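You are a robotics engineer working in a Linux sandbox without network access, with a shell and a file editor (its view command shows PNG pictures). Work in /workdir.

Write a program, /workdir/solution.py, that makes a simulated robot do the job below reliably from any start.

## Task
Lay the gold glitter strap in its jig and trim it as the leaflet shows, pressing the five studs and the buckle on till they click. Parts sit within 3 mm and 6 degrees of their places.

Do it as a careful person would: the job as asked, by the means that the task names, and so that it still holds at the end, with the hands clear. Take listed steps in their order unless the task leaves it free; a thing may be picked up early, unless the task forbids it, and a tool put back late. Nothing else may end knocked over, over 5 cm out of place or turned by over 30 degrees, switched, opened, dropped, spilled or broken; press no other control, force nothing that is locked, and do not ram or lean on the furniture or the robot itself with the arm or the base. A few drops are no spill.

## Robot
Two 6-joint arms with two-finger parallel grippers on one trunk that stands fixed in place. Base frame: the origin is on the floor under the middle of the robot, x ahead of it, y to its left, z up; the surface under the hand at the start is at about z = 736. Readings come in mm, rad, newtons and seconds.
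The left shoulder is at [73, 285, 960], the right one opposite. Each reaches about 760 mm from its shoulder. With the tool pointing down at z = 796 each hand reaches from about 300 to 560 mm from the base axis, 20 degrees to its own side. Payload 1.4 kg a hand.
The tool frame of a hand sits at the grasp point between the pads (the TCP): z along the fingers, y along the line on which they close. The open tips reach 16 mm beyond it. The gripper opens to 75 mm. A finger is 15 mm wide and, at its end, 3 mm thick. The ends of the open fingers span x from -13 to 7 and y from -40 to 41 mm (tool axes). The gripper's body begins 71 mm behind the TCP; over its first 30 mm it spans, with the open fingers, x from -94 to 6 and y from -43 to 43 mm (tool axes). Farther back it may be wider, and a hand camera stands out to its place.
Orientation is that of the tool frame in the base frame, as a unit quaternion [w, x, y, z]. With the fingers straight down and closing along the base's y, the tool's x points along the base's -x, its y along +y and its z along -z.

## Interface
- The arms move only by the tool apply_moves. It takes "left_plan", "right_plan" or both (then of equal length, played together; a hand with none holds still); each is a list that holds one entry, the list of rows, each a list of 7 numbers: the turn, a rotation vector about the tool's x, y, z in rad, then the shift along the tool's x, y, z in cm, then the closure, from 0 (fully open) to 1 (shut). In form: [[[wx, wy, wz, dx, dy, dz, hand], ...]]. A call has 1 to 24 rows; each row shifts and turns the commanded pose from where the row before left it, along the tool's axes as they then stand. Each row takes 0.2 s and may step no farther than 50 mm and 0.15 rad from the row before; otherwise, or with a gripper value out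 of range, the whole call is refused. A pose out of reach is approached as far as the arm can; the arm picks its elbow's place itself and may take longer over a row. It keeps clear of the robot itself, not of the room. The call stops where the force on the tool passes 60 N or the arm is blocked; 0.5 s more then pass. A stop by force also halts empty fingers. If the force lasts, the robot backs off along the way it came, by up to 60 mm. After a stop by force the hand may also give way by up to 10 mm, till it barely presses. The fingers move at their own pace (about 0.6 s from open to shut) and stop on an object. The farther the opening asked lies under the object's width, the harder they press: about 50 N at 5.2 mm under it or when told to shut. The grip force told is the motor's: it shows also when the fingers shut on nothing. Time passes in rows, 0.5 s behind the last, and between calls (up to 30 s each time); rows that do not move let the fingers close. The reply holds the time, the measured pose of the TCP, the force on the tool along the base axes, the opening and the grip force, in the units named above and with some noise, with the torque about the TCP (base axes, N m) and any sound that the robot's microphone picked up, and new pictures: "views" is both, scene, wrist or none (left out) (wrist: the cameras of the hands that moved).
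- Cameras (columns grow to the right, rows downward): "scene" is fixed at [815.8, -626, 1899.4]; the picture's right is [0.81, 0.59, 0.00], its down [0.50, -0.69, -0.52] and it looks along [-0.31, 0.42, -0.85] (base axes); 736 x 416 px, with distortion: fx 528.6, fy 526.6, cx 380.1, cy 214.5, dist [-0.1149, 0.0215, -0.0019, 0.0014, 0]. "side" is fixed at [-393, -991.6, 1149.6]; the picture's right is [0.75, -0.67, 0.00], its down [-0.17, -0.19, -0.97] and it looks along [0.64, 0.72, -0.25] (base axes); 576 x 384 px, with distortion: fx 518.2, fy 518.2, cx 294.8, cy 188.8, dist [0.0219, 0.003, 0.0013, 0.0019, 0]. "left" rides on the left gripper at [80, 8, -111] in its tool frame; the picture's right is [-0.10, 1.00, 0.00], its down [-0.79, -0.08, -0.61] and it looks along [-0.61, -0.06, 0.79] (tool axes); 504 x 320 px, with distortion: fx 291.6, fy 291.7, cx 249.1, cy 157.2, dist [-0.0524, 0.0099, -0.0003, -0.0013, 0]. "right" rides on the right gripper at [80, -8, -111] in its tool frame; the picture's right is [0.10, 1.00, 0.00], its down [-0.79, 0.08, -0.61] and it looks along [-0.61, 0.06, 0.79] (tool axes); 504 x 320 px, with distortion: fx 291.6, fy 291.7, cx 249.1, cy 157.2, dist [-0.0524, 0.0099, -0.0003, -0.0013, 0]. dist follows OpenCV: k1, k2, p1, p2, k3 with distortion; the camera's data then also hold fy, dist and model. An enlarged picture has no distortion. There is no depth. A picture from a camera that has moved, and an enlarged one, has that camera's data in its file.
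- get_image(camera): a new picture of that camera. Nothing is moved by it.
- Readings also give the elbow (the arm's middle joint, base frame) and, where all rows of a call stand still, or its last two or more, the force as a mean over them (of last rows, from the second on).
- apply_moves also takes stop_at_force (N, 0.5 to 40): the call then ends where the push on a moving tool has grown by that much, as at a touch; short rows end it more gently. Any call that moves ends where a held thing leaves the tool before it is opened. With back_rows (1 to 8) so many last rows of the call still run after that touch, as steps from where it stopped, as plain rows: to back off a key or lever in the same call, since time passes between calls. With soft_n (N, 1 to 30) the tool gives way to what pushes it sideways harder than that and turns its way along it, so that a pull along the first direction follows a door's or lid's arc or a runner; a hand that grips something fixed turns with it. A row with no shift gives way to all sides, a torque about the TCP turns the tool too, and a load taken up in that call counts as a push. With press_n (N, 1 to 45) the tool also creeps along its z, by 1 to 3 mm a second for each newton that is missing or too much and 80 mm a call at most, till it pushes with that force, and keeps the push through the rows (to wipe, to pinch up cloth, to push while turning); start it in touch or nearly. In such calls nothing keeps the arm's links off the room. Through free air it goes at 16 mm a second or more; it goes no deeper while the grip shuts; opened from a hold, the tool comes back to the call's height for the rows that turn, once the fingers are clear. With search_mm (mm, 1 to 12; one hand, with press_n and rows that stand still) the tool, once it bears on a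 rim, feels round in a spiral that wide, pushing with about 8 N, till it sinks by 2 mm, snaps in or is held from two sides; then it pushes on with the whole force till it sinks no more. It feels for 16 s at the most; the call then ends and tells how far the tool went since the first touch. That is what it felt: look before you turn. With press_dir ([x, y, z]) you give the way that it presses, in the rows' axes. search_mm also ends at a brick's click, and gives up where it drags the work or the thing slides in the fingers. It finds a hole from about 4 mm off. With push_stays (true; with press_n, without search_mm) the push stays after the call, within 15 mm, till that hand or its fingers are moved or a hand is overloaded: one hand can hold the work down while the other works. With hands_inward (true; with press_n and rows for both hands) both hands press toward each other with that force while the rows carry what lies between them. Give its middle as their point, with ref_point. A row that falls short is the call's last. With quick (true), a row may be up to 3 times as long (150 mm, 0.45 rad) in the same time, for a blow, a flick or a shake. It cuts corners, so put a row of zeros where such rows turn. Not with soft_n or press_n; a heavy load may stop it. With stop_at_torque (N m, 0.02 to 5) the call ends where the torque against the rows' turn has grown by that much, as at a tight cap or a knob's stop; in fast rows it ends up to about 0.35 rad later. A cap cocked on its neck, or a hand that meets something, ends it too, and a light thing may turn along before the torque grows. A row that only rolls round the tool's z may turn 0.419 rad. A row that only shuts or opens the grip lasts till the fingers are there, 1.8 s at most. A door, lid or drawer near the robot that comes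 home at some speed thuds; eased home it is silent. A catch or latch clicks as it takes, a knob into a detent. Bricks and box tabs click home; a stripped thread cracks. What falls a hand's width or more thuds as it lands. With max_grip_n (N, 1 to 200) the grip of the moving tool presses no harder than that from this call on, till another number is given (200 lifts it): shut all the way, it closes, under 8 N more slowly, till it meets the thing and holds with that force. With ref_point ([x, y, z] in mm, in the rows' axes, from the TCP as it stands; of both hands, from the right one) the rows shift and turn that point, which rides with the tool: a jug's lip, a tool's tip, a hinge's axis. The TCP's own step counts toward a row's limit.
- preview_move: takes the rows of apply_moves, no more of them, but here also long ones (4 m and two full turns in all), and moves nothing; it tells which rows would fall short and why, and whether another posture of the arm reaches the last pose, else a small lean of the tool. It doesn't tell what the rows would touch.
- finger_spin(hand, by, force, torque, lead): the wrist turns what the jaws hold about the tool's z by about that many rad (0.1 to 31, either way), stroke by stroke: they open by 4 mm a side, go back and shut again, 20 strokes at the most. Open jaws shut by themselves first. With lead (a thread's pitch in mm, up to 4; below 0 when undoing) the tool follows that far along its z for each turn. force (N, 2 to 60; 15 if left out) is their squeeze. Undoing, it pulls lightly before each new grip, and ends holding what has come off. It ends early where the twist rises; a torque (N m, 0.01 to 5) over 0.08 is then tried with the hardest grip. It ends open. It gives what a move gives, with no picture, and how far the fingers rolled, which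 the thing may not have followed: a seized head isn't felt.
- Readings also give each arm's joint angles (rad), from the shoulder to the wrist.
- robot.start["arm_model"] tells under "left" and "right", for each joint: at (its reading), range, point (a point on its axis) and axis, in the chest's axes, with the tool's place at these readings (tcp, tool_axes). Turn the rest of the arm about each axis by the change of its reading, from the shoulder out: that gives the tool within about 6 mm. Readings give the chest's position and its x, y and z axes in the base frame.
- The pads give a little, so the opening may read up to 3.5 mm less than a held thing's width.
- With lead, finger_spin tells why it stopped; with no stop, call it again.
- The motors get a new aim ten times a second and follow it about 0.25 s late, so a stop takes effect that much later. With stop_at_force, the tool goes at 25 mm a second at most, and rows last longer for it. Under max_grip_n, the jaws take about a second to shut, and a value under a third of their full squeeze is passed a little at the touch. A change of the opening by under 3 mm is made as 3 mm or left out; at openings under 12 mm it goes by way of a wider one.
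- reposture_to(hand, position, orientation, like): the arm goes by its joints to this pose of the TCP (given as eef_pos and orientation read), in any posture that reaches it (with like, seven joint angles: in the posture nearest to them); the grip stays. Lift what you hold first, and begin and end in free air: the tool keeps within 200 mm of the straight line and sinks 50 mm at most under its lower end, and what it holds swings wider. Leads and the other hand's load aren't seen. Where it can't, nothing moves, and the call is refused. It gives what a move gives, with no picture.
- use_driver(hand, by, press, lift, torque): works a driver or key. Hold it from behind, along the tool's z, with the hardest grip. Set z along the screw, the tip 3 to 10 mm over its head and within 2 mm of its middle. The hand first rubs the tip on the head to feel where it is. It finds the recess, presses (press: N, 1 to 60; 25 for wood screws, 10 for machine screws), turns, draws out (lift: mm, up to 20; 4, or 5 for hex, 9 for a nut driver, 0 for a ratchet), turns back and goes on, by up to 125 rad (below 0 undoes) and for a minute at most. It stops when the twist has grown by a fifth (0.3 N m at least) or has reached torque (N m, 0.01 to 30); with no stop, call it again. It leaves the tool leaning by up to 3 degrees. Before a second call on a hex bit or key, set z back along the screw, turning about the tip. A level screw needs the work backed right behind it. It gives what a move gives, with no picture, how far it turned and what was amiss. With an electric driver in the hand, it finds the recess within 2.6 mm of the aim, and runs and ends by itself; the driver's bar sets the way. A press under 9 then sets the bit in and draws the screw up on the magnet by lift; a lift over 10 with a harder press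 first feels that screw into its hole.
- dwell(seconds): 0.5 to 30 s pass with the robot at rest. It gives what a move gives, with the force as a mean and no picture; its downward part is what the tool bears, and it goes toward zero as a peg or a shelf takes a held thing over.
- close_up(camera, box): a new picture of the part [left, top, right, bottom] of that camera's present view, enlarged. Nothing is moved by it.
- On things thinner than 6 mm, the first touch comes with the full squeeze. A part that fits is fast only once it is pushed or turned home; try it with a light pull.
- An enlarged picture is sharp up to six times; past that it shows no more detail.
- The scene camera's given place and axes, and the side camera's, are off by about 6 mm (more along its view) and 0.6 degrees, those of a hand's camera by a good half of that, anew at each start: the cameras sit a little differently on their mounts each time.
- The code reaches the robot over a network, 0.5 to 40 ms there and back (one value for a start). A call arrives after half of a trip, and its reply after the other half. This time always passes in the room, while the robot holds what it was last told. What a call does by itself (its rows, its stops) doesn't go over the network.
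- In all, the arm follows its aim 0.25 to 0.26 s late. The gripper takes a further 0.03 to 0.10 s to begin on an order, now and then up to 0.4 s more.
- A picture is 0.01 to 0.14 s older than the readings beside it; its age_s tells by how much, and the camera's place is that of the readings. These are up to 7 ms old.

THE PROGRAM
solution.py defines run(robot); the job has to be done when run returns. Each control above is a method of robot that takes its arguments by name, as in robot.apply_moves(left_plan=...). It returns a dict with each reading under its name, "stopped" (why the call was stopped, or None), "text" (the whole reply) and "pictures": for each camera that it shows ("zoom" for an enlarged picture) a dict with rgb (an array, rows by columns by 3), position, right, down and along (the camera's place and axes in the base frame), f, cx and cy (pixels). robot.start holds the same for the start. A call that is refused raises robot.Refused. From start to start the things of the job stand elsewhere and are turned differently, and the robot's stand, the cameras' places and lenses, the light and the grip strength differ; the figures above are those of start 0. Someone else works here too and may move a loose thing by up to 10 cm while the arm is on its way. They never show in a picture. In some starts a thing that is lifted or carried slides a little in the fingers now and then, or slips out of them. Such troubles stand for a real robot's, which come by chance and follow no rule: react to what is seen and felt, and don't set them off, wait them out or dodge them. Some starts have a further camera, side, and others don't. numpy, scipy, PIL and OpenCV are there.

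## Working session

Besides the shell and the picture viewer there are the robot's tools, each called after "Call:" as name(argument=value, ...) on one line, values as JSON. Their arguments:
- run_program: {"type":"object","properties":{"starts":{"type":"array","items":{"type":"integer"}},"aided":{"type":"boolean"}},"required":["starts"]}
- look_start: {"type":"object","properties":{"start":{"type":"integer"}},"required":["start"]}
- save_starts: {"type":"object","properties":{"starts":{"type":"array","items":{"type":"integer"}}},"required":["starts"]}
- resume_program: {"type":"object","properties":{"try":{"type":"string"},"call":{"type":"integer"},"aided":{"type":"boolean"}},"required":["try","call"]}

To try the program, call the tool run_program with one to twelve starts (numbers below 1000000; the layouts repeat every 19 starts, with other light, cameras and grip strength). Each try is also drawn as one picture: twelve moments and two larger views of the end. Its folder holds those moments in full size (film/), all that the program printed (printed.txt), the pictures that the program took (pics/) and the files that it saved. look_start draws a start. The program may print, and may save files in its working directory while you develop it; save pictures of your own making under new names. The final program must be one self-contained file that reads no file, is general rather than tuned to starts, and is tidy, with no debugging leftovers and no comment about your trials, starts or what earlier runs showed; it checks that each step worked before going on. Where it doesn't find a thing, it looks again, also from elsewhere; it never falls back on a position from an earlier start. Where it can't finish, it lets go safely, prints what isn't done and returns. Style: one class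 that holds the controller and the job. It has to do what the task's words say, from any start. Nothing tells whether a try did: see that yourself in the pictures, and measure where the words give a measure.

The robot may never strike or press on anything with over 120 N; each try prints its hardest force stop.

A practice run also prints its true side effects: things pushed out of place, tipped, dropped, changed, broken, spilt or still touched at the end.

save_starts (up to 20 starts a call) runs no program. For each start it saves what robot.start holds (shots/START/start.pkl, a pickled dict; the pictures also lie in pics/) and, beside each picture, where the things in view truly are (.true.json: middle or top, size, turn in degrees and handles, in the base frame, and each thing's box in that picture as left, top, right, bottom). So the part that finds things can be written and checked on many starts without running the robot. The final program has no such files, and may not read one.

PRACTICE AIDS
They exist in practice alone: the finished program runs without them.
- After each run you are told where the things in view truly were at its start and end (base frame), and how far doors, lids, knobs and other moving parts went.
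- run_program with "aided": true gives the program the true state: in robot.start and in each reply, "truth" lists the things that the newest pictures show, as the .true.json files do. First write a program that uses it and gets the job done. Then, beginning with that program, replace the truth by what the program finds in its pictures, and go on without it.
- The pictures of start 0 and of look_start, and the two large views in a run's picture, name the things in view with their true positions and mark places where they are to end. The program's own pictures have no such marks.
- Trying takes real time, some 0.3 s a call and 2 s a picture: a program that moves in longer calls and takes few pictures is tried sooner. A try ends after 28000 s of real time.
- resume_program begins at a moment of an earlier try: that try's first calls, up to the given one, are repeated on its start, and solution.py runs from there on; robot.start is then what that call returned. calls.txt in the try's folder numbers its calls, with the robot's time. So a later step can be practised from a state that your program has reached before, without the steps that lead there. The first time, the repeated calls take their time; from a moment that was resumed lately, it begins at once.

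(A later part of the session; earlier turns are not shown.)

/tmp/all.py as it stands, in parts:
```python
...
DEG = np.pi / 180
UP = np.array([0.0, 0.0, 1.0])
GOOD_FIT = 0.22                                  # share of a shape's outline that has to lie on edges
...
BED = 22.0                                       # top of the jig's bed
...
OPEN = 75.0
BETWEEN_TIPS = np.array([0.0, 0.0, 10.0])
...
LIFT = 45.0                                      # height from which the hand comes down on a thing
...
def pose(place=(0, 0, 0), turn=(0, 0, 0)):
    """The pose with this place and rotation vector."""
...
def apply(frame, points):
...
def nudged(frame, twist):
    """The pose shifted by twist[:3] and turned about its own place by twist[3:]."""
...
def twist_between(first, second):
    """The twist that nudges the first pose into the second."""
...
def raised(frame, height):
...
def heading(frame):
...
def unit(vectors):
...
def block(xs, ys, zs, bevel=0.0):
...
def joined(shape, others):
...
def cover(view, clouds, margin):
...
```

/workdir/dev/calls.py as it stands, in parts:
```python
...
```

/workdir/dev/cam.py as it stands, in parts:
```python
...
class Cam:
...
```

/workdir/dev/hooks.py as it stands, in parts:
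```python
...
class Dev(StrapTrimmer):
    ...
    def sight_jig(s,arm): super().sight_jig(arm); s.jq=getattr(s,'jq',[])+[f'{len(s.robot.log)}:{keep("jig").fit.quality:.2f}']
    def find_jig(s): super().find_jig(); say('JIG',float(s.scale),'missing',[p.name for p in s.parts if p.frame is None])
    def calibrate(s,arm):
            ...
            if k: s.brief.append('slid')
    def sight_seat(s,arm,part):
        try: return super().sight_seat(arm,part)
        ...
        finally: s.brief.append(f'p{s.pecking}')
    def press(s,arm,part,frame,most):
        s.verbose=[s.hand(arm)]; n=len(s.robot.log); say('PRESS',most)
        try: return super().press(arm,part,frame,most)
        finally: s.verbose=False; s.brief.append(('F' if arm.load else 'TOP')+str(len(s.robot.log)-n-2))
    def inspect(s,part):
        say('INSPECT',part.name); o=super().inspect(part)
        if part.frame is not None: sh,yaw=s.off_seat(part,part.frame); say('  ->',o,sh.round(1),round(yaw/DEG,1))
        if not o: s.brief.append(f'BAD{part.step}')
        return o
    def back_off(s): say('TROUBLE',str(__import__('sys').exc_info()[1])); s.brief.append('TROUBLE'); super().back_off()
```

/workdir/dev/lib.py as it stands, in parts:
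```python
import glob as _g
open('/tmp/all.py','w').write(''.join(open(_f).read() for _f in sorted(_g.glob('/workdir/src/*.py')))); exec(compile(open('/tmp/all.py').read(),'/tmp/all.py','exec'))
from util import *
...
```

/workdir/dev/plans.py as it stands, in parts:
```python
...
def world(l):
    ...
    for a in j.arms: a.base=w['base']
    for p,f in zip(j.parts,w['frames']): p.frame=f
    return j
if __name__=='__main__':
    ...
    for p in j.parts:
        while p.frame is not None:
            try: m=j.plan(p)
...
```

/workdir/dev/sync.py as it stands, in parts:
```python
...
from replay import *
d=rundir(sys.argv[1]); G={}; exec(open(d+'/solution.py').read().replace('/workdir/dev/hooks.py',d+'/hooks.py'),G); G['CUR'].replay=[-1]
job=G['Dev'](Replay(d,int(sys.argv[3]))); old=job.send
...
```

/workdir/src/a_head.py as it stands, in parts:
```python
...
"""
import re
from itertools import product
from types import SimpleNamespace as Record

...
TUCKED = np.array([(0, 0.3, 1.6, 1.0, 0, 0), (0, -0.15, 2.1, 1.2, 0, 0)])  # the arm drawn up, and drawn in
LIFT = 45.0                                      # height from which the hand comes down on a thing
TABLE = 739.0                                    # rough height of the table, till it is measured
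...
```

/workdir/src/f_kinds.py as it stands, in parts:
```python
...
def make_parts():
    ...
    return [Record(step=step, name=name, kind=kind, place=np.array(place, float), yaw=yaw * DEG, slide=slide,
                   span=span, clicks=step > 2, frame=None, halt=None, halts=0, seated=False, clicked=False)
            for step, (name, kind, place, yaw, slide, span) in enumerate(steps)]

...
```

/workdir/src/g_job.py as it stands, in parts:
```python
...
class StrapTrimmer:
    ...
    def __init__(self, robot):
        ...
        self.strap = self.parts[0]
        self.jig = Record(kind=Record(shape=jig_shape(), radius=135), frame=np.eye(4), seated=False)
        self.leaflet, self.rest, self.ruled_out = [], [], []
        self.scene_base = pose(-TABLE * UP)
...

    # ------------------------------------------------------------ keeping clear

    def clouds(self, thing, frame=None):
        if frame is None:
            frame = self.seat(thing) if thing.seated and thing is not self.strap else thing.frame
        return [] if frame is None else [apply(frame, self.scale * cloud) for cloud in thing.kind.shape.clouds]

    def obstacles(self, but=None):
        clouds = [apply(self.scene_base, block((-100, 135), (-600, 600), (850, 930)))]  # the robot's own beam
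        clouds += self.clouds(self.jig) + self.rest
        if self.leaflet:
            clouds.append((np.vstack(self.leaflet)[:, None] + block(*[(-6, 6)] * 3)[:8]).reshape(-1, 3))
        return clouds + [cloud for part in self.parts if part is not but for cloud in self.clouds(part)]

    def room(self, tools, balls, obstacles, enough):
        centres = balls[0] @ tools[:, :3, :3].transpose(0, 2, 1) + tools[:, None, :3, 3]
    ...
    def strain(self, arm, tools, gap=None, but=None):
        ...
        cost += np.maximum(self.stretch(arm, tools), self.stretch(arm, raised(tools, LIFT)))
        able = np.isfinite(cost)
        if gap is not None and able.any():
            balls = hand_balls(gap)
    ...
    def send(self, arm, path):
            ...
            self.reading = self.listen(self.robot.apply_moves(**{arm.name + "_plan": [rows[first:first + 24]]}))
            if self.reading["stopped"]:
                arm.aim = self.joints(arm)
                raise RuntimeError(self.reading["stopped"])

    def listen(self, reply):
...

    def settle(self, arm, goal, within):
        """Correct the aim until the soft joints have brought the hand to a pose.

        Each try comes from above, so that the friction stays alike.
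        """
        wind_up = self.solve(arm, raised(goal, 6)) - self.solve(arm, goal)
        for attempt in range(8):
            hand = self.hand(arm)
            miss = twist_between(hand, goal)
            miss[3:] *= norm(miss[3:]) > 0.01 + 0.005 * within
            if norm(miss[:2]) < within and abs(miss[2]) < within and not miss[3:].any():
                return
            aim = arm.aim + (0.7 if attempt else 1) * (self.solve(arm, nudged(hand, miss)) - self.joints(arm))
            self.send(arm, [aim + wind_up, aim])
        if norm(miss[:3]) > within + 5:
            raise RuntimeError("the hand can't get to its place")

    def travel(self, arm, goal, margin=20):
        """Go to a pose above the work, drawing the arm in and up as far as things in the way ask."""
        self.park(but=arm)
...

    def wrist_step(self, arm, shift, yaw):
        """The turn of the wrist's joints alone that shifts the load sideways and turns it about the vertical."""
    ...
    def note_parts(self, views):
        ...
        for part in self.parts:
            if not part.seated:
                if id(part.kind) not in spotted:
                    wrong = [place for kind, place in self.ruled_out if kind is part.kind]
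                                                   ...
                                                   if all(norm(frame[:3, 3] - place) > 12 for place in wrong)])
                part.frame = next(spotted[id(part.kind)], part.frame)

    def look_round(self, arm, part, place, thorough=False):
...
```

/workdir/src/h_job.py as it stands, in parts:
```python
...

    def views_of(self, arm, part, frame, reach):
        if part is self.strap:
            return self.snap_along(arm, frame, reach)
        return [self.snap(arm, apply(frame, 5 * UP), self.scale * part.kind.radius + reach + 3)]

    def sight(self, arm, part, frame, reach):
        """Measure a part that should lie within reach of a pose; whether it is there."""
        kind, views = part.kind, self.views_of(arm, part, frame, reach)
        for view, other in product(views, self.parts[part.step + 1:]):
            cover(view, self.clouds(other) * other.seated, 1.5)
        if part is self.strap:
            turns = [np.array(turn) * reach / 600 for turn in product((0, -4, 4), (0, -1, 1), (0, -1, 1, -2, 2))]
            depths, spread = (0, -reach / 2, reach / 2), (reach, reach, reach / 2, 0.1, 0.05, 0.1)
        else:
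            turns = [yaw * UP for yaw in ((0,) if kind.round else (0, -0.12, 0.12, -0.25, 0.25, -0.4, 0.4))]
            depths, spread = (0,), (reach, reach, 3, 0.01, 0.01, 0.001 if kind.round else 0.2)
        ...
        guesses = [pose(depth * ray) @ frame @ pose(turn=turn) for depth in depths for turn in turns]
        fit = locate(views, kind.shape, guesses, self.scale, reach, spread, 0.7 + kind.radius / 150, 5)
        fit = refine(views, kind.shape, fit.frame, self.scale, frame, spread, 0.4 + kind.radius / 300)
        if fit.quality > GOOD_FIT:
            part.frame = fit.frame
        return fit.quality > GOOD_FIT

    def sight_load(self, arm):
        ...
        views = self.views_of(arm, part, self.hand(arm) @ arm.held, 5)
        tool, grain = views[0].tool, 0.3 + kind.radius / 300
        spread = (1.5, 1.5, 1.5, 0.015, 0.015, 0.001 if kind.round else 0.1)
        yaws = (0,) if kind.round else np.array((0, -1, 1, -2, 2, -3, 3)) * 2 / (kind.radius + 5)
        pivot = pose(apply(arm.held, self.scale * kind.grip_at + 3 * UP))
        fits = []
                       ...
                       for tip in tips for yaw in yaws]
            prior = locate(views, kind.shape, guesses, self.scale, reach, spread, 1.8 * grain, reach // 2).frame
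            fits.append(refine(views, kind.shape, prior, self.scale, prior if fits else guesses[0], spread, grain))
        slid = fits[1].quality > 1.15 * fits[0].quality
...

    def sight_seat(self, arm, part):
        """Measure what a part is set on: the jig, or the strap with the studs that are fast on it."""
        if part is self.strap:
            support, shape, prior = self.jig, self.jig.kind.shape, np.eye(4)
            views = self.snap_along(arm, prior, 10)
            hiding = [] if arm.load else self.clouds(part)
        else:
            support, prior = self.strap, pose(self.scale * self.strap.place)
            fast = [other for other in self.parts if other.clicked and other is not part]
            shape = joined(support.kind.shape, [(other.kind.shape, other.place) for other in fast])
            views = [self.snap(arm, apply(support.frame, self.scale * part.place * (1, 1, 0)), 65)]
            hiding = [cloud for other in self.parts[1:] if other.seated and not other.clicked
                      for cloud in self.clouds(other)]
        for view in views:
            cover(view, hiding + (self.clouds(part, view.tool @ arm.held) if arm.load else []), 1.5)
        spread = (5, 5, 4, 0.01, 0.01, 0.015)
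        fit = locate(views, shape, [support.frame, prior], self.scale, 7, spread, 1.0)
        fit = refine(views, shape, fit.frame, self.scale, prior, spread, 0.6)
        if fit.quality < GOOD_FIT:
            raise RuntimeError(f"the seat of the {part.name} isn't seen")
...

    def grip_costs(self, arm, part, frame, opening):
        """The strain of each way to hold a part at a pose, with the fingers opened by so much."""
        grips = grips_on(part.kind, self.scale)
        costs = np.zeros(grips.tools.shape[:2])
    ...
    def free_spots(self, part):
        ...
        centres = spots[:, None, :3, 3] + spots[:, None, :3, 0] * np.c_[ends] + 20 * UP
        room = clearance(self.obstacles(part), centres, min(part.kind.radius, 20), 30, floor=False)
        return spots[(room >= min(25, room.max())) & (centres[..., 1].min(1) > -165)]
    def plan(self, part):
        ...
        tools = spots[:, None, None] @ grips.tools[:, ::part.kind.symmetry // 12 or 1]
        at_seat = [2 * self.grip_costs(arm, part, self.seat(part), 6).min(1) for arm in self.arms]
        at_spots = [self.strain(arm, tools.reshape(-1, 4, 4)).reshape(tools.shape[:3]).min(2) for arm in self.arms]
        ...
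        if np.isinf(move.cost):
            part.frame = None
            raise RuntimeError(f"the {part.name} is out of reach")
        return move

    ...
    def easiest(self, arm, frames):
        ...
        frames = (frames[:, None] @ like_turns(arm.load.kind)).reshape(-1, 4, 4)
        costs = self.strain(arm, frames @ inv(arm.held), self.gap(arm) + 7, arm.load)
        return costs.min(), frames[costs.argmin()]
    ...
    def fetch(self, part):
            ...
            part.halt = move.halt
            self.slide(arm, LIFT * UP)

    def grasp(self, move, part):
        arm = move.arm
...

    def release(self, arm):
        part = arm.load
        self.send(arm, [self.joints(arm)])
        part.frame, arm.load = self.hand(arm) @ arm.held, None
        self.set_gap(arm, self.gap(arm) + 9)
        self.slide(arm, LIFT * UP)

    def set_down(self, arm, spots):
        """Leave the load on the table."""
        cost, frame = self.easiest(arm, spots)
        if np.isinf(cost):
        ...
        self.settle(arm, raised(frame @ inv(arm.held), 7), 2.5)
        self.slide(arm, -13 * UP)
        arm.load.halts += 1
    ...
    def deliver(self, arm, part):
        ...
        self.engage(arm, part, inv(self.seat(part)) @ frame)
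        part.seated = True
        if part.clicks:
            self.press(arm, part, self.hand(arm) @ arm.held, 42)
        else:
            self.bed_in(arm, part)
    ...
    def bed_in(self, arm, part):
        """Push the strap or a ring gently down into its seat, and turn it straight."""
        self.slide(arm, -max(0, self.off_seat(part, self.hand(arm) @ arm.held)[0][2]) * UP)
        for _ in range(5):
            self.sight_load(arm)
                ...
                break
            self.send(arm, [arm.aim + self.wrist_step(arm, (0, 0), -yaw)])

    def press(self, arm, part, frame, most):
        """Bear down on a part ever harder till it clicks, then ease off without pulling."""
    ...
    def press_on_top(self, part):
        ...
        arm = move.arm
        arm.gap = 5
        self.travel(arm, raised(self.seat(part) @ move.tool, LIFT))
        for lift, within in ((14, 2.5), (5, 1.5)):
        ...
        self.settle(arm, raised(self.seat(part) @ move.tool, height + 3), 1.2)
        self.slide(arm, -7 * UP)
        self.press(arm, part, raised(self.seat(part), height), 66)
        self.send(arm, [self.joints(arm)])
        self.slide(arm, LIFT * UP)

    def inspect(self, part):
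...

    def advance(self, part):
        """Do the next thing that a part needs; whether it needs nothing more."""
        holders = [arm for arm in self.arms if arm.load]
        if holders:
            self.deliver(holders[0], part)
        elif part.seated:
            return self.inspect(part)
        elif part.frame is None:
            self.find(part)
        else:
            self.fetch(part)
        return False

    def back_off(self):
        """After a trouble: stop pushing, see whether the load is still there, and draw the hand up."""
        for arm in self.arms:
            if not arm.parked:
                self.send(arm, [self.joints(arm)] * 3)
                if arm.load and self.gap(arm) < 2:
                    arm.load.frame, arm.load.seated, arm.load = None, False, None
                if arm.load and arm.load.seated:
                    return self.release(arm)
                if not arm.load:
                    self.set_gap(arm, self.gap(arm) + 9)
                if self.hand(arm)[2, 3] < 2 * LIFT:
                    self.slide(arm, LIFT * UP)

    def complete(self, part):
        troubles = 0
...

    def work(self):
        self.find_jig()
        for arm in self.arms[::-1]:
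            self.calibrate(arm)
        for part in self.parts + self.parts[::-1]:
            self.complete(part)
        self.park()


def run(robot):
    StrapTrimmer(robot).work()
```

```bash
cd /workdir && python3 dev/sync.py 023_start4 508 521 | cut -c1-140; cat > dev/t26.py <<'E'
from plans import *
from truth import truth
for l in range(19):
    j=world(l); t=[t for t in truth(l) if 'leaflet' in t['name']]
    if not t: print(l,'none'); continue
    t=t[0]; b=j.leaflet[0][:8]; P=np.vstack(j.leaflet); u=unit(b[4]-b[0]); v=np.cross(UP,u); c=apply(j.scene_base,t['centre'])
    mid=lambda a:((P@a).max()+(P@a).min())/2
    print(l,np.array([mid(u)-c@u,mid(v)-c@v]).round(),'yaw',round(np.arctan2(u[1],u[0])/DEG-t['yaw']-heading(j.scene_base)/DEG,1),np.array([np.ptp(P@u),np.ptp(P@v),np.ptp(P[:,2])]).round(),t['size'],c.round())
E
python3 dev/t26.py
```

```text
508 r [  5.  13. -15.   1.  -5.   1.] [-0.22  1.25  0.75  1.08  0.34 -1.66] [603.8, -324.8, 781.7] [-5.9, 1.6, 0.8]
509 r [  3.  11. -10.   0.  -4.   4.] [-0.22  1.25  0.75  1.08  0.34 -1.66] [604.0, -325.4, 780.9] [-3.3, 1.4, 1.5]
511 r [ 2. 11. -2. -3. -9.  2.] [-0.22  1.26  0.77  1.04  0.33 -1.65] [604.3, -325.6, 768.6] [-4.5, 0.8, 1.3]
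512 r [ 2.  6. -0. -3. -9.  1.] [-0.23  1.26  0.78  1.03  0.33 -1.65] [602.8, -326.4, 764.7] [-4.0, 2.3, 1.1]
514 r [-1. 10. -2.  2. -9.  5.] [-0.22  1.26  0.79  1.01  0.33 -1.65] [603.9, -325.5, 763.6] [-6.1, 2.6, 1.6]
515 r [-3.  4.  6. -3. -9.  5.] [-0.22  1.27  0.79  1.01  0.33 -1.64] [603.1, -325.7, 761.5] [0.9, -0.7, 0.2]
516 r [ -1.  -5.  18. -12. -10.   0.] [-0.23  1.27  0.78  1.02  0.34 -1.64] [602.1, -327.7, 760.3] [0.5, -0.1, 1.0]
517 r [-2. -1.  4. -4. -7.  2.] [-0.23  1.27  0.79  1.02  0.33 -1.64] [601.0, -327.0, 759.5] [-0.2, 0.0, -0.1]
518 r [-1.  3. -7.  6. -8.  2.] [-0.23  1.27  0.79  1.02  0.33 -1.64] [601.8, -327.6, 760.3] [6.7, -0.3, -0.5]
519 r [ -2.   3. -13.   5.  -8.   0.] [-0.23  1.27  0.79  1.02  0.33 -1.64] [600.3, -326.1, 759.6] [1.3, 0.0, 0.0]
520 r [-1. 10. -3.  2. -9.  2.] [-0.23  1.27  0.75  1.04  0.34 -1.64] [605.3, -328.0, 767.5] [-5.7, 0.7, 1.0]
521 r [-2.  1.  2.  0. -9.  1.] [-0.23  1.27  0.78  1.02  0.33 -1.64] [602.6, -327.1, 760.1] [2.1, -0.6, 0.1]
Trouble with the second red stud: the hand can't get to its place
521 r [0. 0. 0. 0. 0. 0.] [-0.23  1.27  0.78  1.02  0.33 -1.64] [602.6, -327.1, 760.1] [2.1, -0.6, 0.1]
0 none
1 none
2 [-5. 10.] yaw -0.2 [412. 189. 260.] [402.0, 184.0, 254.0] [-114.  202.  127.]
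3 none
4 [ 1. -0.] yaw -0.9 [412. 189. 260.] [415.0, 190.0, 262.0] [  8. 240. 132.]
5 none
6 [-1. -3.] yaw -0.3 [412. 189. 260.] [418.0, 192.0, 264.0] [ 46. 243. 131.]
7 none
8 [ 0. -1.] yaw -0.2 [445. 204. 281.] [440.0, 202.0, 278.0] [-22. 253. 139.]
9 [-6.  4.] yaw 0.3 [445. 204. 281.] [438.0, 201.0, 277.0] [-43. 224. 137.]
10 [23.  3.] yaw 0.1 [395. 181. 249.] [442.0, 203.0, 279.0] [  5. 237. 139.]
11 [-6.  4.] yaw -0.7 [445. 204. 281.] [450.0, 207.0, 285.0] [ 34. 264. 141.]
12 none
13 [2. 3.] yaw -1.0 [412. 189. 260.] [411.0, 189.0, 260.0] [ 35. 246. 130.]
14 none
15 [-4.  0.] yaw 0.5 [395. 181. 249.] [395.0, 181.0, 250.0] [-70. 238. 125.]
16 [ 2. -0.] yaw 0.2 [412. 189. 260.] [413.0, 189.0, 261.0] [-49. 224. 130.]
17 [1. 5.] yaw -0.2 [445. 204. 281.] [451.0, 207.0, 285.0] [-97. 249. 143.]
18 [-2.  1.] yaw 0.0 [445. 204. 281.] [443.0, 203.0, 280.0] [-47. 220. 139.]
```

```bash
cd /workdir && cat > dev/ed.py <<'E'
import glob
def sub(old,new,count=1):
    hits=[f for f in sorted(glob.glob('/workdir/src/*.py')) if old in open(f).read()]
    assert hits,('MISSING',old[:70])
    n=sum(open(f).read().count(old) for f in hits); assert count is None or n==count,('COUNT',n,old[:70])
    for f in hits: s=open(f).read(); open(f,'w').write(s.replace(old,new))
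def method(name,new,indent='    '):
    import re
    for f in sorted(glob.glob('/workdir/src/*.py')):
        s=open(f).read(); m=re.search(rf'^{indent}def {name}\(.*\n(?:(?:{indent} .*)?\n)*',s,re.M)
        if m:
            body=m[0]; tail=body[len(body.rstrip('\n')):]
            open(f,'w').write(s[:m.start()]+(new.strip('\n')+tail if new else '')+s[m.end():]); return
    raise KeyError(name)
def func(name,new): method(name,new,'')
E
cd dev; python3 - <<'E'
from ed import *
sub('LIFT = 45.0 ','LIFT_LEAD = np.array([0, -0.017, -0.009, 0.007, 0, 0])  # what the joints\' friction takes from a lift\nBODY = [((-100, 170), (-455, 455), (790, 885)), ((0, 125), (255, 345), (885, 1030)),\n        ((0, 125), (-345, -255), (885, 1030))]   # the robot\'s plate and the feet of its arms\nLIFT = 45.0 ')
sub("frame=None, halt=None, halts=0, seated=False, clicked=False)","frame=np.eye(4), halt=None, halts=0, turns=0, troubles=0,\n                   lost=True, seated=False, clicked=False, checked=False)")
sub("frame=np.eye(4), seated=False)","frame=np.eye(4), lost=False, seated=False)")
sub("self.leaflet, self.rest, self.ruled_out = [], [], []","self.leaflet, self.rest, self.ruled_out, self.ill_poses = [], [], [], []")
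method('clouds','''
    def clouds(self, thing, frame=None):
        if frame is None:
            frame = self.seat(thing) if thing.seated and thing is not self.strap else thing.frame
        return [] if thing.lost else [apply(frame, self.scale * cloud) for cloud in thing.kind.shape.clouds]
''')
method('obstacles','''
    def obstacles(self, but=None):
        clouds = [apply(self.scene_base, block(*sides)) for sides in BODY] + self.clouds(self.jig) + self.rest
        if self.leaflet:
            clouds.append((np.vstack(self.leaflet)[:, None] + block(*[(-8, 8)] * 3)[:8]).reshape(-1, 3))
        others = [part for part in self.parts if part is not but and not (part.seated and but is self.strap)]
        return clouds + [cloud for part in others for cloud in self.clouds(part)]
''')
sub('''        able = np.isfinite(cost)
''','''        for ill in self.ill_poses:
            cost += 1.5 * np.exp(-(((tools - ill) / (0.7, 0.7, 0.7, 70)) ** 2).sum((1, 2)))
        able = np.isfinite(cost)
''')
sub('''            if self.reading["stopped"]:
                arm.aim = self.joints(arm)
                raise RuntimeError(self.reading["stopped"])
''','''            if self.reading["stopped"] or "short by" in self.reading["text"]:
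                self.renew_aim(arm)
                raise RuntimeError(self.reading["stopped"] or "the arm can't follow its path")

    def renew_aim(self, arm):
        """Set an arm's aim to where the arm is: after a stop or a short row, it is no longer known."""
        arm.aim = self.joints(arm)
        place, turn, angles = (self.reading[arm.name + key] for key in ("_eef_pos", "_orientation", "_joint angles"))
        with suppress(self.robot.Refused):
            self.reading = self.listen(self.robot.reposture_to(hand=arm.name, position=place, orientation=turn,
                                                               like=angles))
''')
sub('import re\n','import re\nfrom contextlib import suppress\n')
method('slide','''
    def lower(self, arm, depth):
        """Lower the hand along a straight line, with the lead that its aim has now."""
        start, lead = self.hand(arm), arm.aim - self.joints(arm)
        self.send(arm, [self.solve(arm, raised(start, -step)) + lead
                        for step in np.linspace(0, depth, int(depth / 4) + 2)[1:]])

    def lift(self, arm):
        start = self.hand(arm)
        self.send(arm, [self.joints(arm)] + [self.solve(arm, raised(start, height)) + LIFT_LEAD
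                                             for height in (0, 3, 6, 9, 13, 18, 25, 35, LIFT)])
''')
method('settle','''
    def settle(self, arm, goal, within):
        """Correct the aim until the soft joints have brought the hand to a pose.

        Each try comes from above, so that the friction stays alike, and asks a little less.
        """
        wind_up = self.solve(arm, raised(goal, 6)) - self.solve(arm, goal)
        for attempt, slack in enumerate((0, 0, 0, 0.1, 0.2, 0.4, 0.6, 0.9, 1.2, 1.6, 2, 3, 4)):
            hand, near = self.hand(arm), within + slack
            miss = twist_between(hand, goal)
            miss[3:] *= norm(miss[3:]) > 0.01 + 0.005 * near
            if norm(miss[:2]) < near and abs(miss[2]) < near and not miss[3:].any():
                return
            aim = arm.aim + (0.7 if attempt else 1) * (self.solve(arm, nudged(hand, miss)) - self.joints(arm))
            if attempt and np.abs(arm.aim - self.joints(arm)).max() > 0.07:
                break
            self.send(arm, [aim + wind_up, aim])
        raise RuntimeError("something keeps the hand from its place")
''')
sub('''    def wrist_step(''','''    def bear_down(self, arm, force):
        """Slowly make the fingertips press on what they touch or hold with just this force."""
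        aim = self.push(arm, self.joints(arm), -force * UP, apply(self.hand(arm), BETWEEN_TIPS))
        self.send(arm, np.linspace(arm.aim, aim, 5)[1:])

    def wrist_step(''')
sub('''            if not part.seated:
                if id(part''','''            if not part.seated and all(arm.load is not part for arm in self.arms):
                if id(part''')
sub('''                part.frame = next(spotted[id(part.kind)], part.frame)
''','''                for part.frame in islice(spotted[id(part.kind)], 1):
                    part.lost = False
''')
sub("import product","import islice, product")
sub("if part.frame is not None:\n","if not part.lost:\n")
sub("        if part.frame is None:\n            self.ruled","        if part.lost:\n            self.ruled")
method('views_of','''
    def views_of(self, arm, part, frame, reach):
        if part is self.strap:
            return self.snap_along(arm, frame, reach)
        return [self.snap(arm, apply(frame, 5 * UP), self.scale * part.kind.radius + reach + 3)]

    def shape_in(self, views, part, but=None):
        """The shape that a part shows: the strap's includes what is fast on it. Other trims are masked."""
        trims = [trim for trim in self.parts[part.step + 1:] if trim.seated]
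        fast = [trim for trim in trims if part is self.strap and trim.clicked and trim is not but]
        for view, trim in product(views, trims):
            if all(trim is not other for other in fast):
                cover(view, self.clouds(trim), 1.5)
        return joined(part.kind.shape, [(trim.kind.shape, trim.place) for trim in fast])
''')
sub('''        for view, other in product(views, self.parts[part.step + 1:]):
            cover(view, self.clouds(other) * other.seated, 1.5)
''','''        shape = self.shape_in(views, part)
''')
sub('''        fit = locate(views, kind.shape, guesses, self.scale, reach, spread, 0.7 + kind.radius / 150, 5)
        fit = refine(views, kind.shape, fit.frame, self.scale, frame, spread, 0.4 + kind.radius / 300)
        if fit.quality > GOOD_FIT:
            part.frame = fit.frame
''','''        fit = locate(views, shape, guesses, self.scale, reach, spread, 0.7 + kind.radius / 150, 5)
        fit = refine(views, shape, fit.frame, self.scale, frame, spread, 0.4 + kind.radius / 300)
        if fit.quality > GOOD_FIT:
            part.frame, part.lost = fit.frame, False
''')
sub('''        tool, grain = views[0].tool, 0.3 + kind.radius / 300
''','''        tool, grain = views[0].tool, 0.3 + kind.radius / 300
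        part.frame = tool @ arm.held
        shape = self.shape_in(views, part)
''')
sub("prior = locate(views, kind.shape,","prior = locate(views, shape,")
sub("fits.append(refine(views, kind.shape,","fits.append(refine(views, shape,")
method('sight_seat','''
    def sight_seat(self, arm, part):
        """Measure what a part is set on: the jig, or the strap round the part's post."""
        if part is self.strap:
            support, prior = self.jig, np.eye(4)
            views, shape = self.snap_along(arm, prior, 10), self.jig.kind.shape
        else:
            support, prior = self.strap, pose(self.scale * self.strap.place)
            views = [self.snap(arm, apply(support.frame, self.scale * part.place * (1, 1, 0)), 65)]
            shape = self.shape_in(views, support, part)
        for view in views:
            cover(view, self.clouds(part, view.tool @ arm.held if arm.load else self.seat(part)), 1.5)
        spread = (5, 5, 4, 0.01, 0.01, 0.015)
        fit = locate(views, shape, [support.frame, prior], self.scale, 7, spread, 1.0)
        fit = refine(views, shape, fit.frame, self.scale, prior, spread, 0.6)
        if fit.quality < GOOD_FIT:
            raise RuntimeError(f"the seat of the {part.name} isn't seen")
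        support.frame = fit.frame
''')
sub('''            part.frame = None
            raise RuntimeError(f"the {part.name} is out''','''            part.lost = True
            raise RuntimeError(f"the {part.name} is out''')
sub('''            part.frame = None
            return
''','''            part.lost = True
            return
''')
sub("self.seat(part), 6).min(1)","self.seat(part), 11).min(1)")
sub("self.gap(arm) + 7, arm.load)","self.gap(arm) + 12, arm.load)")
sub("            self.slide(arm, LIFT * UP)\n\n    def grasp","            self.lift(arm)\n\n    def grasp")
method('release','''
    def release(self, arm):
        """Open the fingers as far as their neighbours allow, and lift the hand."""
        part, hand, arm.load = arm.load, self.hand(arm), None
        if part:
            part.frame = hand @ arm.held
        gaps = self.gap(arm) + np.array([8, 11, 15, 20])
        self.set_gap(arm, min(gaps, key=lambda gap: self.strain(arm, raised(hand, 3)[None], gap, part)[0] - gap / 6))
        self.lift(arm)
''')
sub("self.slide(arm, -13 * UP)","self.lower(arm, 13)")
sub('''            self.press(arm, part, self.hand(arm) @ arm.held, 42)
''','''            self.press(arm, part, (self.hand(arm) @ arm.held)[:3, 3])
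''')
sub("        self.slide(arm, -max(0, self.off_seat(part, self.hand(arm) @ arm.held)[0][2]) * UP)\n","        self.lower(arm, max(0, self.off_seat(part, self.hand(arm) @ arm.held)[0][2]) + 3)\n")
sub('''self.wrist_step(arm, (0, 0), -yaw)])
''','''self.wrist_step(arm, (0, 0), -yaw)])
        self.bear_down(arm, 2.5)
''')
method('press','''
    def press(self, arm, part, point):
        """Bear down on a part ever harder till it clicks or the arm can do no more, then ease off."""
        joints = self.joints(arm)
        for force in (12, 22, 31, 38, 44, 49, 54, 58):
            aim = self.push(arm, joints, -force * UP, point)
            if part.clicked or self.force(arm) > 48 or np.abs(aim - self.joints(arm)).max() > 0.29:
                break
            self.send(arm, np.linspace(arm.aim, aim, 3)[1:])
        self.bear_down(arm, 0.4 * self.force(arm))
        self.bear_down(arm, 5)
''')
sub('''    # ------------------------------------------------------------ keeping clear''','''    def force(self, arm):
        return self.reading[arm.name + "_ft_force"][2]

    # ------------------------------------------------------------ keeping clear''')
sub("        arm.gap = 5\n","        arm.gap = 2\n")
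sub('''        self.slide(arm, -7 * UP)
        self.press(arm, part, raised(self.seat(part), height), 66)
        self.send(arm, [self.joints(arm)])
        self.slide(arm, LIFT * UP)
''','''        self.lower(arm, 7)
        self.press(arm, part, apply(self.seat(part), height * UP))
        self.lift(arm)
''')
method('inspect','''
    def overlook(self):
        """Bring a hand to where its camera sees the whole jig from one side; that arm."""
        ways = np.array(list(product(range(50, 131, 10), (-15, 0, 15, 30)))) * DEG
        tools = np.array([hand_pose((0, 0, BED), yaw, tilt) @ pose(-85 * UP) for yaw, tilt in ways])
        costs = np.array([self.strain(arm, tools, OPEN) + 5 * np.cos(ways[:, 0]) ** 2 + 3 * arm.parked
                          for arm in self.arms])
        side, way = np.unravel_index(costs.argmin(), costs.shape)
        arm = self.arms[side]
        if norm(twist_between(self.hand(arm), tools[way]) * (1, 1, 1, 40, 40, 40)) > 20:
            arm.gap = OPEN
            self.travel(arm, tools[way])
        return arm

    def inspect(self, part):
        """Look whether a part sits as it should; if it doesn't, see to it."""
        arm = self.overlook()
        self.sight_seat(arm, part)
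        part.lost = not any(self.sight(arm, part, self.seat(part), reach) for reach in (8, 15))
        shift, yaw = self.off_seat(part, part.frame)
        if part is self.strap:
            part.seated = abs(shift[0]) < 3.5 and abs(shift[1]) + abs(yaw) * part.span < 2.8 and shift[2] < 4
        else:
            part.seated = norm(shift[:2]) < 4 and shift[2] < 6
        if part.lost or not part.seated:
            part.seated = part.clicked = False
        elif part.clicks and not part.clicked:
            self.strap.checked = False
            self.press_on_top(part)
        elif not part.clicks and abs(yaw) > 4 * DEG:
            self.strap.checked = False
            move = self.plan_in_place(part, part.frame)
            self.travel(move.arm, raised(part.frame @ move.tool, LIFT))
            self.grasp(move, part)
            self.bed_in(move.arm, part)
            self.release(move.arm)
        else:
            part.checked = True
''')
sub("        part.seated = True\n        if part.clicks","        part.seated, self.strap.checked = True, False\n        if part.clicks")
sub("grips_on(part.kind, self.scale)","self.grips(part)",3)
sub('''    def grip_costs(''','''    def grips(self, part):
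        """The ways to hold a part. The strap is held by its tall post, or by the stud on that."""
        if part is self.strap:
            stacked = sum(trim.seated for trim in self.parts[1:3]) + self.parts[3].clicked
            part.kind.grip_at[2], width = ((10, 5), (14, 5), (22, 5), (22.3, 15))[stacked]
            part.kind.widths = dict.fromkeys(part.kind.widths, width)
        return grips_on(part.kind, self.scale)

    def grip_costs(''')
method('advance','''
    def advance(self, part):
        """Do the next thing that a part needs."""
        arm = next((arm for arm in self.arms if arm.load), None)
        if arm and arm.load is not part:
            self.set_down(arm, self.free_spots(arm.load))
        elif arm:
            self.deliver(arm, part)
        elif part.seated:
            self.inspect(part)
        elif part.lost:
            self.find(part)
        else:
            self.fetch(part)
''')
method('back_off','''
    def back_off(self):
        """After a trouble: stop pushing, feel whether the load is still there, and draw the hand up."""
        for arm in self.arms:
            if not arm.parked:
                self.ill_poses.append(self.hand(arm))
                self.send(arm, [self.joints(arm)] * 4)
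                if arm.load and self.gap(arm) < 2:
                    arm.load.lost, arm.load = not arm.load.seated, None
                if arm.gap == 0 and (not arm.load or arm.load.seated):
                    self.release(arm)
                elif self.hand(arm)[2, 3] < 2 * LIFT:
                    self.lift(arm)
                self.renew_aim(arm)
''')
method('complete','''
    def complete(self):
        """Work on the first part that isn't known to sit right, until there is none."""
        troubled = False
        while part := next((part for part in self.parts if not part.checked), None):
            part.turns += 1
            if part.troubles > 7 or part.turns > 60:
                raise RuntimeError(f"the {part.name} can't be set")
            try:
                if troubled:
                    self.back_off()
                troubled = False
                self.advance(part)
            except RuntimeError as trouble:
                print(f"Trouble with the {part.name}: {trouble}")
                part.troubles += 1
                troubled, self.strap.checked = True, False

    def withdraw(self):
        """Leave what is held on the table and take the hands away."""
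        for _ in range(4):
            with suppress(RuntimeError, self.robot.Refused):
                self.back_off()
                for arm in self.arms:
                    if arm.load:
                        self.set_down(arm, self.free_spots(arm.load))
                return self.park()
''')
method('work','''
    def work(self):
        try:
            self.find_jig()
            for arm in self.arms[::-1]:
                self.calibrate(arm)
            self.complete()
            for part in self.parts:
                part.checked = False  # a last look at everything, now that nothing more is done beside it
            self.complete()
            print("Done: the strap lies in its jig with all its trims on.")
        except (RuntimeError, self.robot.Refused) as trouble:
            print(f"Stopped: {trouble}. Not done:", ", ".join(part.name for part in self.parts if not part.checked))
        finally:
            self.withdraw()
''')
s=open('hooks.py').read()
s=s.replace("if p.frame is None]","if p.lost]").replace("def press(s,arm,part,frame,most):","def press(s,arm,part,point):").replace("say('PRESS',most)","say('PRESS','grip' if arm.load else 'top')").replace("press(arm,part,frame,most)","press(arm,part,point)")
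s=s.replace("""o=super().inspect(part)
        if part.frame is not None: sh,yaw=s.off_seat(part,part.frame); say('  ->',o,sh.round(1),round(yaw/DEG,1))""","""super().inspect(part); o=part.checked
        sh,yaw=s.off_seat(part,part.frame); say('  ->',part.step,o,sh.round(1),round(yaw/DEG,1))""")
s=s.replace("say('TROUBLE',str(__import__('sys').exc_info()[1])); s.brief.append('TROUBLE');","say('BACKOFF'); s.brief.append('BACK');")
s=s.replace("str(len(s.robot.log)-n-2))","str(round(max(o[arm.name+'_ft_force'][2] for _,_,o in s.robot.log[n:]))) if not getattr(CUR,'replay',0) else '')")
s+='''_print=print
def print(*a,**k):
    if CUR.job and str(a[0]).startswith(('Trouble','Stopped')): say(*a)
    _print(*a,**k)
'''
open('hooks.py','w').write(s)
s=open('plans.py').read()
s=s.replace("p.frame=f\n","p.frame,p.lost=(np.eye(4),True) if f is None else (f,False)\n").replace("while p.frame is not None","while not p.lost")
open('plans.py','w').write(s)
E
cd ..; python3 dev/plans.py | cut -c1-200; sh dev/mk.sh
```

```text
0 l2.7/-0>-120,-140>r0.0/-0 r3.0/20 r0.1/-0 r0.0/-0 r2.6/-0 r0.0/-0 r2.8/20 r0.0/-0 r3.8/-0>-80,-140>l1.2/-20 2
1 l0.1/-0 l3.2/20 l5.3/30>0,-110>l0.1/-0 l0.0/-0 l0.0/-0 l7.2/40>0,-80>l0.0/-0 r2.7/-0>160,-110>l0.0/-0 l6.9/30>0,-80>l0.0/-0 l0.7/10 3
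2 l1.3/10 l0.9/-10 r2.7/-0>40,-110>l0.2/-0 r7.2/40>0,-80>l0.0/-0 r2.9/-10>40,-80>l0.0/-0 l0.7/-0 l0.0/-0 l0.8/-10 r2.6/-0>80,-110>l0.0/-0 3
3 l3.3/10>-240,-140>r0.3/-10 r0.0/-0 r0.0/-0 r0.0/-0 r0.0/-0 r0.9/-10 r0.1/-0 r0.0/-0 r1.7/10 2
4 l0.0/-0 r0.0/-0 r0.3/-10 r0.1/-0 r2.5/-0>0,-80>l0.0/-0 r0.0/-0 r2.5/-0>0,-80>l0.0/-0 r2.1/-20 r2.5/-0>0,-110>l0.0/-0 3
5 r0.3/-0 r0.3/-10 r0.1/-0 r0.1/-0 r0.8/-0 r0.0/-0 r0.9/-10 r0.0/-0 l2.9/20 2
6 l9.3/-10>-280,-140>r6.2/30 r5.5/30>0,-110>r0.0/-0 r0.0/-0 r0.0/-0 r0.2/-0 r0.0/-0 r0.2/-0 r0.0/-0 r2.8/20 2
7 l0.0/-0 r4.8/20 r1.5/-10 l0.0/-0 l0.0/-0 r0.0/-0 r2.5/-0>0,-80>l0.0/-0 r0.0/-0 r2.5/-0>0,-110>l0.0/-0 3
8 l0.0/-0 r0.3/-10 r0.0/-0 l0.0/-0 r0.2/-0 r0.0/-0 r0.0/-0 r0.0/-0 r0.7/10 3
9 l0.0/-0 l0.1/-0 r2.6/-0>80,-140>l0.0/-0 l0.0/-0 l2.3/-20 l0.0/-0 r3.3/-20>40,-110>l0.0/-0 r2.6/-0>80,-140>l0.0/-0 l0.4/-0 3
10 l0.0/-0 l0.0/-0 r0.0/-0 r0.0/-0 r0.2/-0 r0.0/-0 r1.3/10 r0.0/-0 l0.0/-0 2
11 l0.6/-10 l0.0/-0 r0.0/-0 r0.0/-0 r0.0/-0 r0.2/-0 r0.0/-0 r0.0/-0 r0.9/10 3
12 l0.2/-0 l5.6/30>0,-110>l0.3/-10 r2.7/-10>-40,-110>l0.0/-0 r5.2/30>0,-80>l0.0/-0 l0.0/-0 l2.4/10 l0.0/-0 l4.6/20 l0.1/-0 3
13 l0.1/-0 r1.4/10 r0.0/-0 l0.0/-0 r0.0/-0 r0.0/-0 r0.0/-0 r0.0/-0 r0.7/10 3
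14 l3.1/20 r1.6/-20 r2.9/20 r1.6/-20 r5.9/-20>0,-80>l1.2/-20 r0.3/-10 r3.4/-20>0,-80>l0.4/-10 l2.5/-0>0,-80>r0.0/-0 r2.6/-0>0,-110>l0.1/-0 4
15 l0.9/10 r1.1/-10 r0.7/-10 l0.0/-0 r1.5/-10 r0.3/-10 r1.6/-20 r2.7/-20 l0.2/-0 2
16 l2.8/-0>-200,-140>r0.0/-0 r0.0/-0 r0.0/-0 r0.0/-0 r0.0/-0 r5.2/10 r1.4/-0 r0.1/-0 r3.2/20 2
17 l0.5/-0 r2.6/-0>0,-140>l0.0/-0 l0.3/-0 r7.1/30>0,-80>l0.0/-0 l0.0/-0 r1.9/-20 l3.8/-20 r0.9/-10 r10.6/40>40,-110>l0.0/-0 2
18 l0.0/-0 r2.8/20 r0.0/-0 r0.0/-0 l0.0/-0 r0.0/-0 l0.0/-0 r0.0/-0 l1.0/-20 3
```

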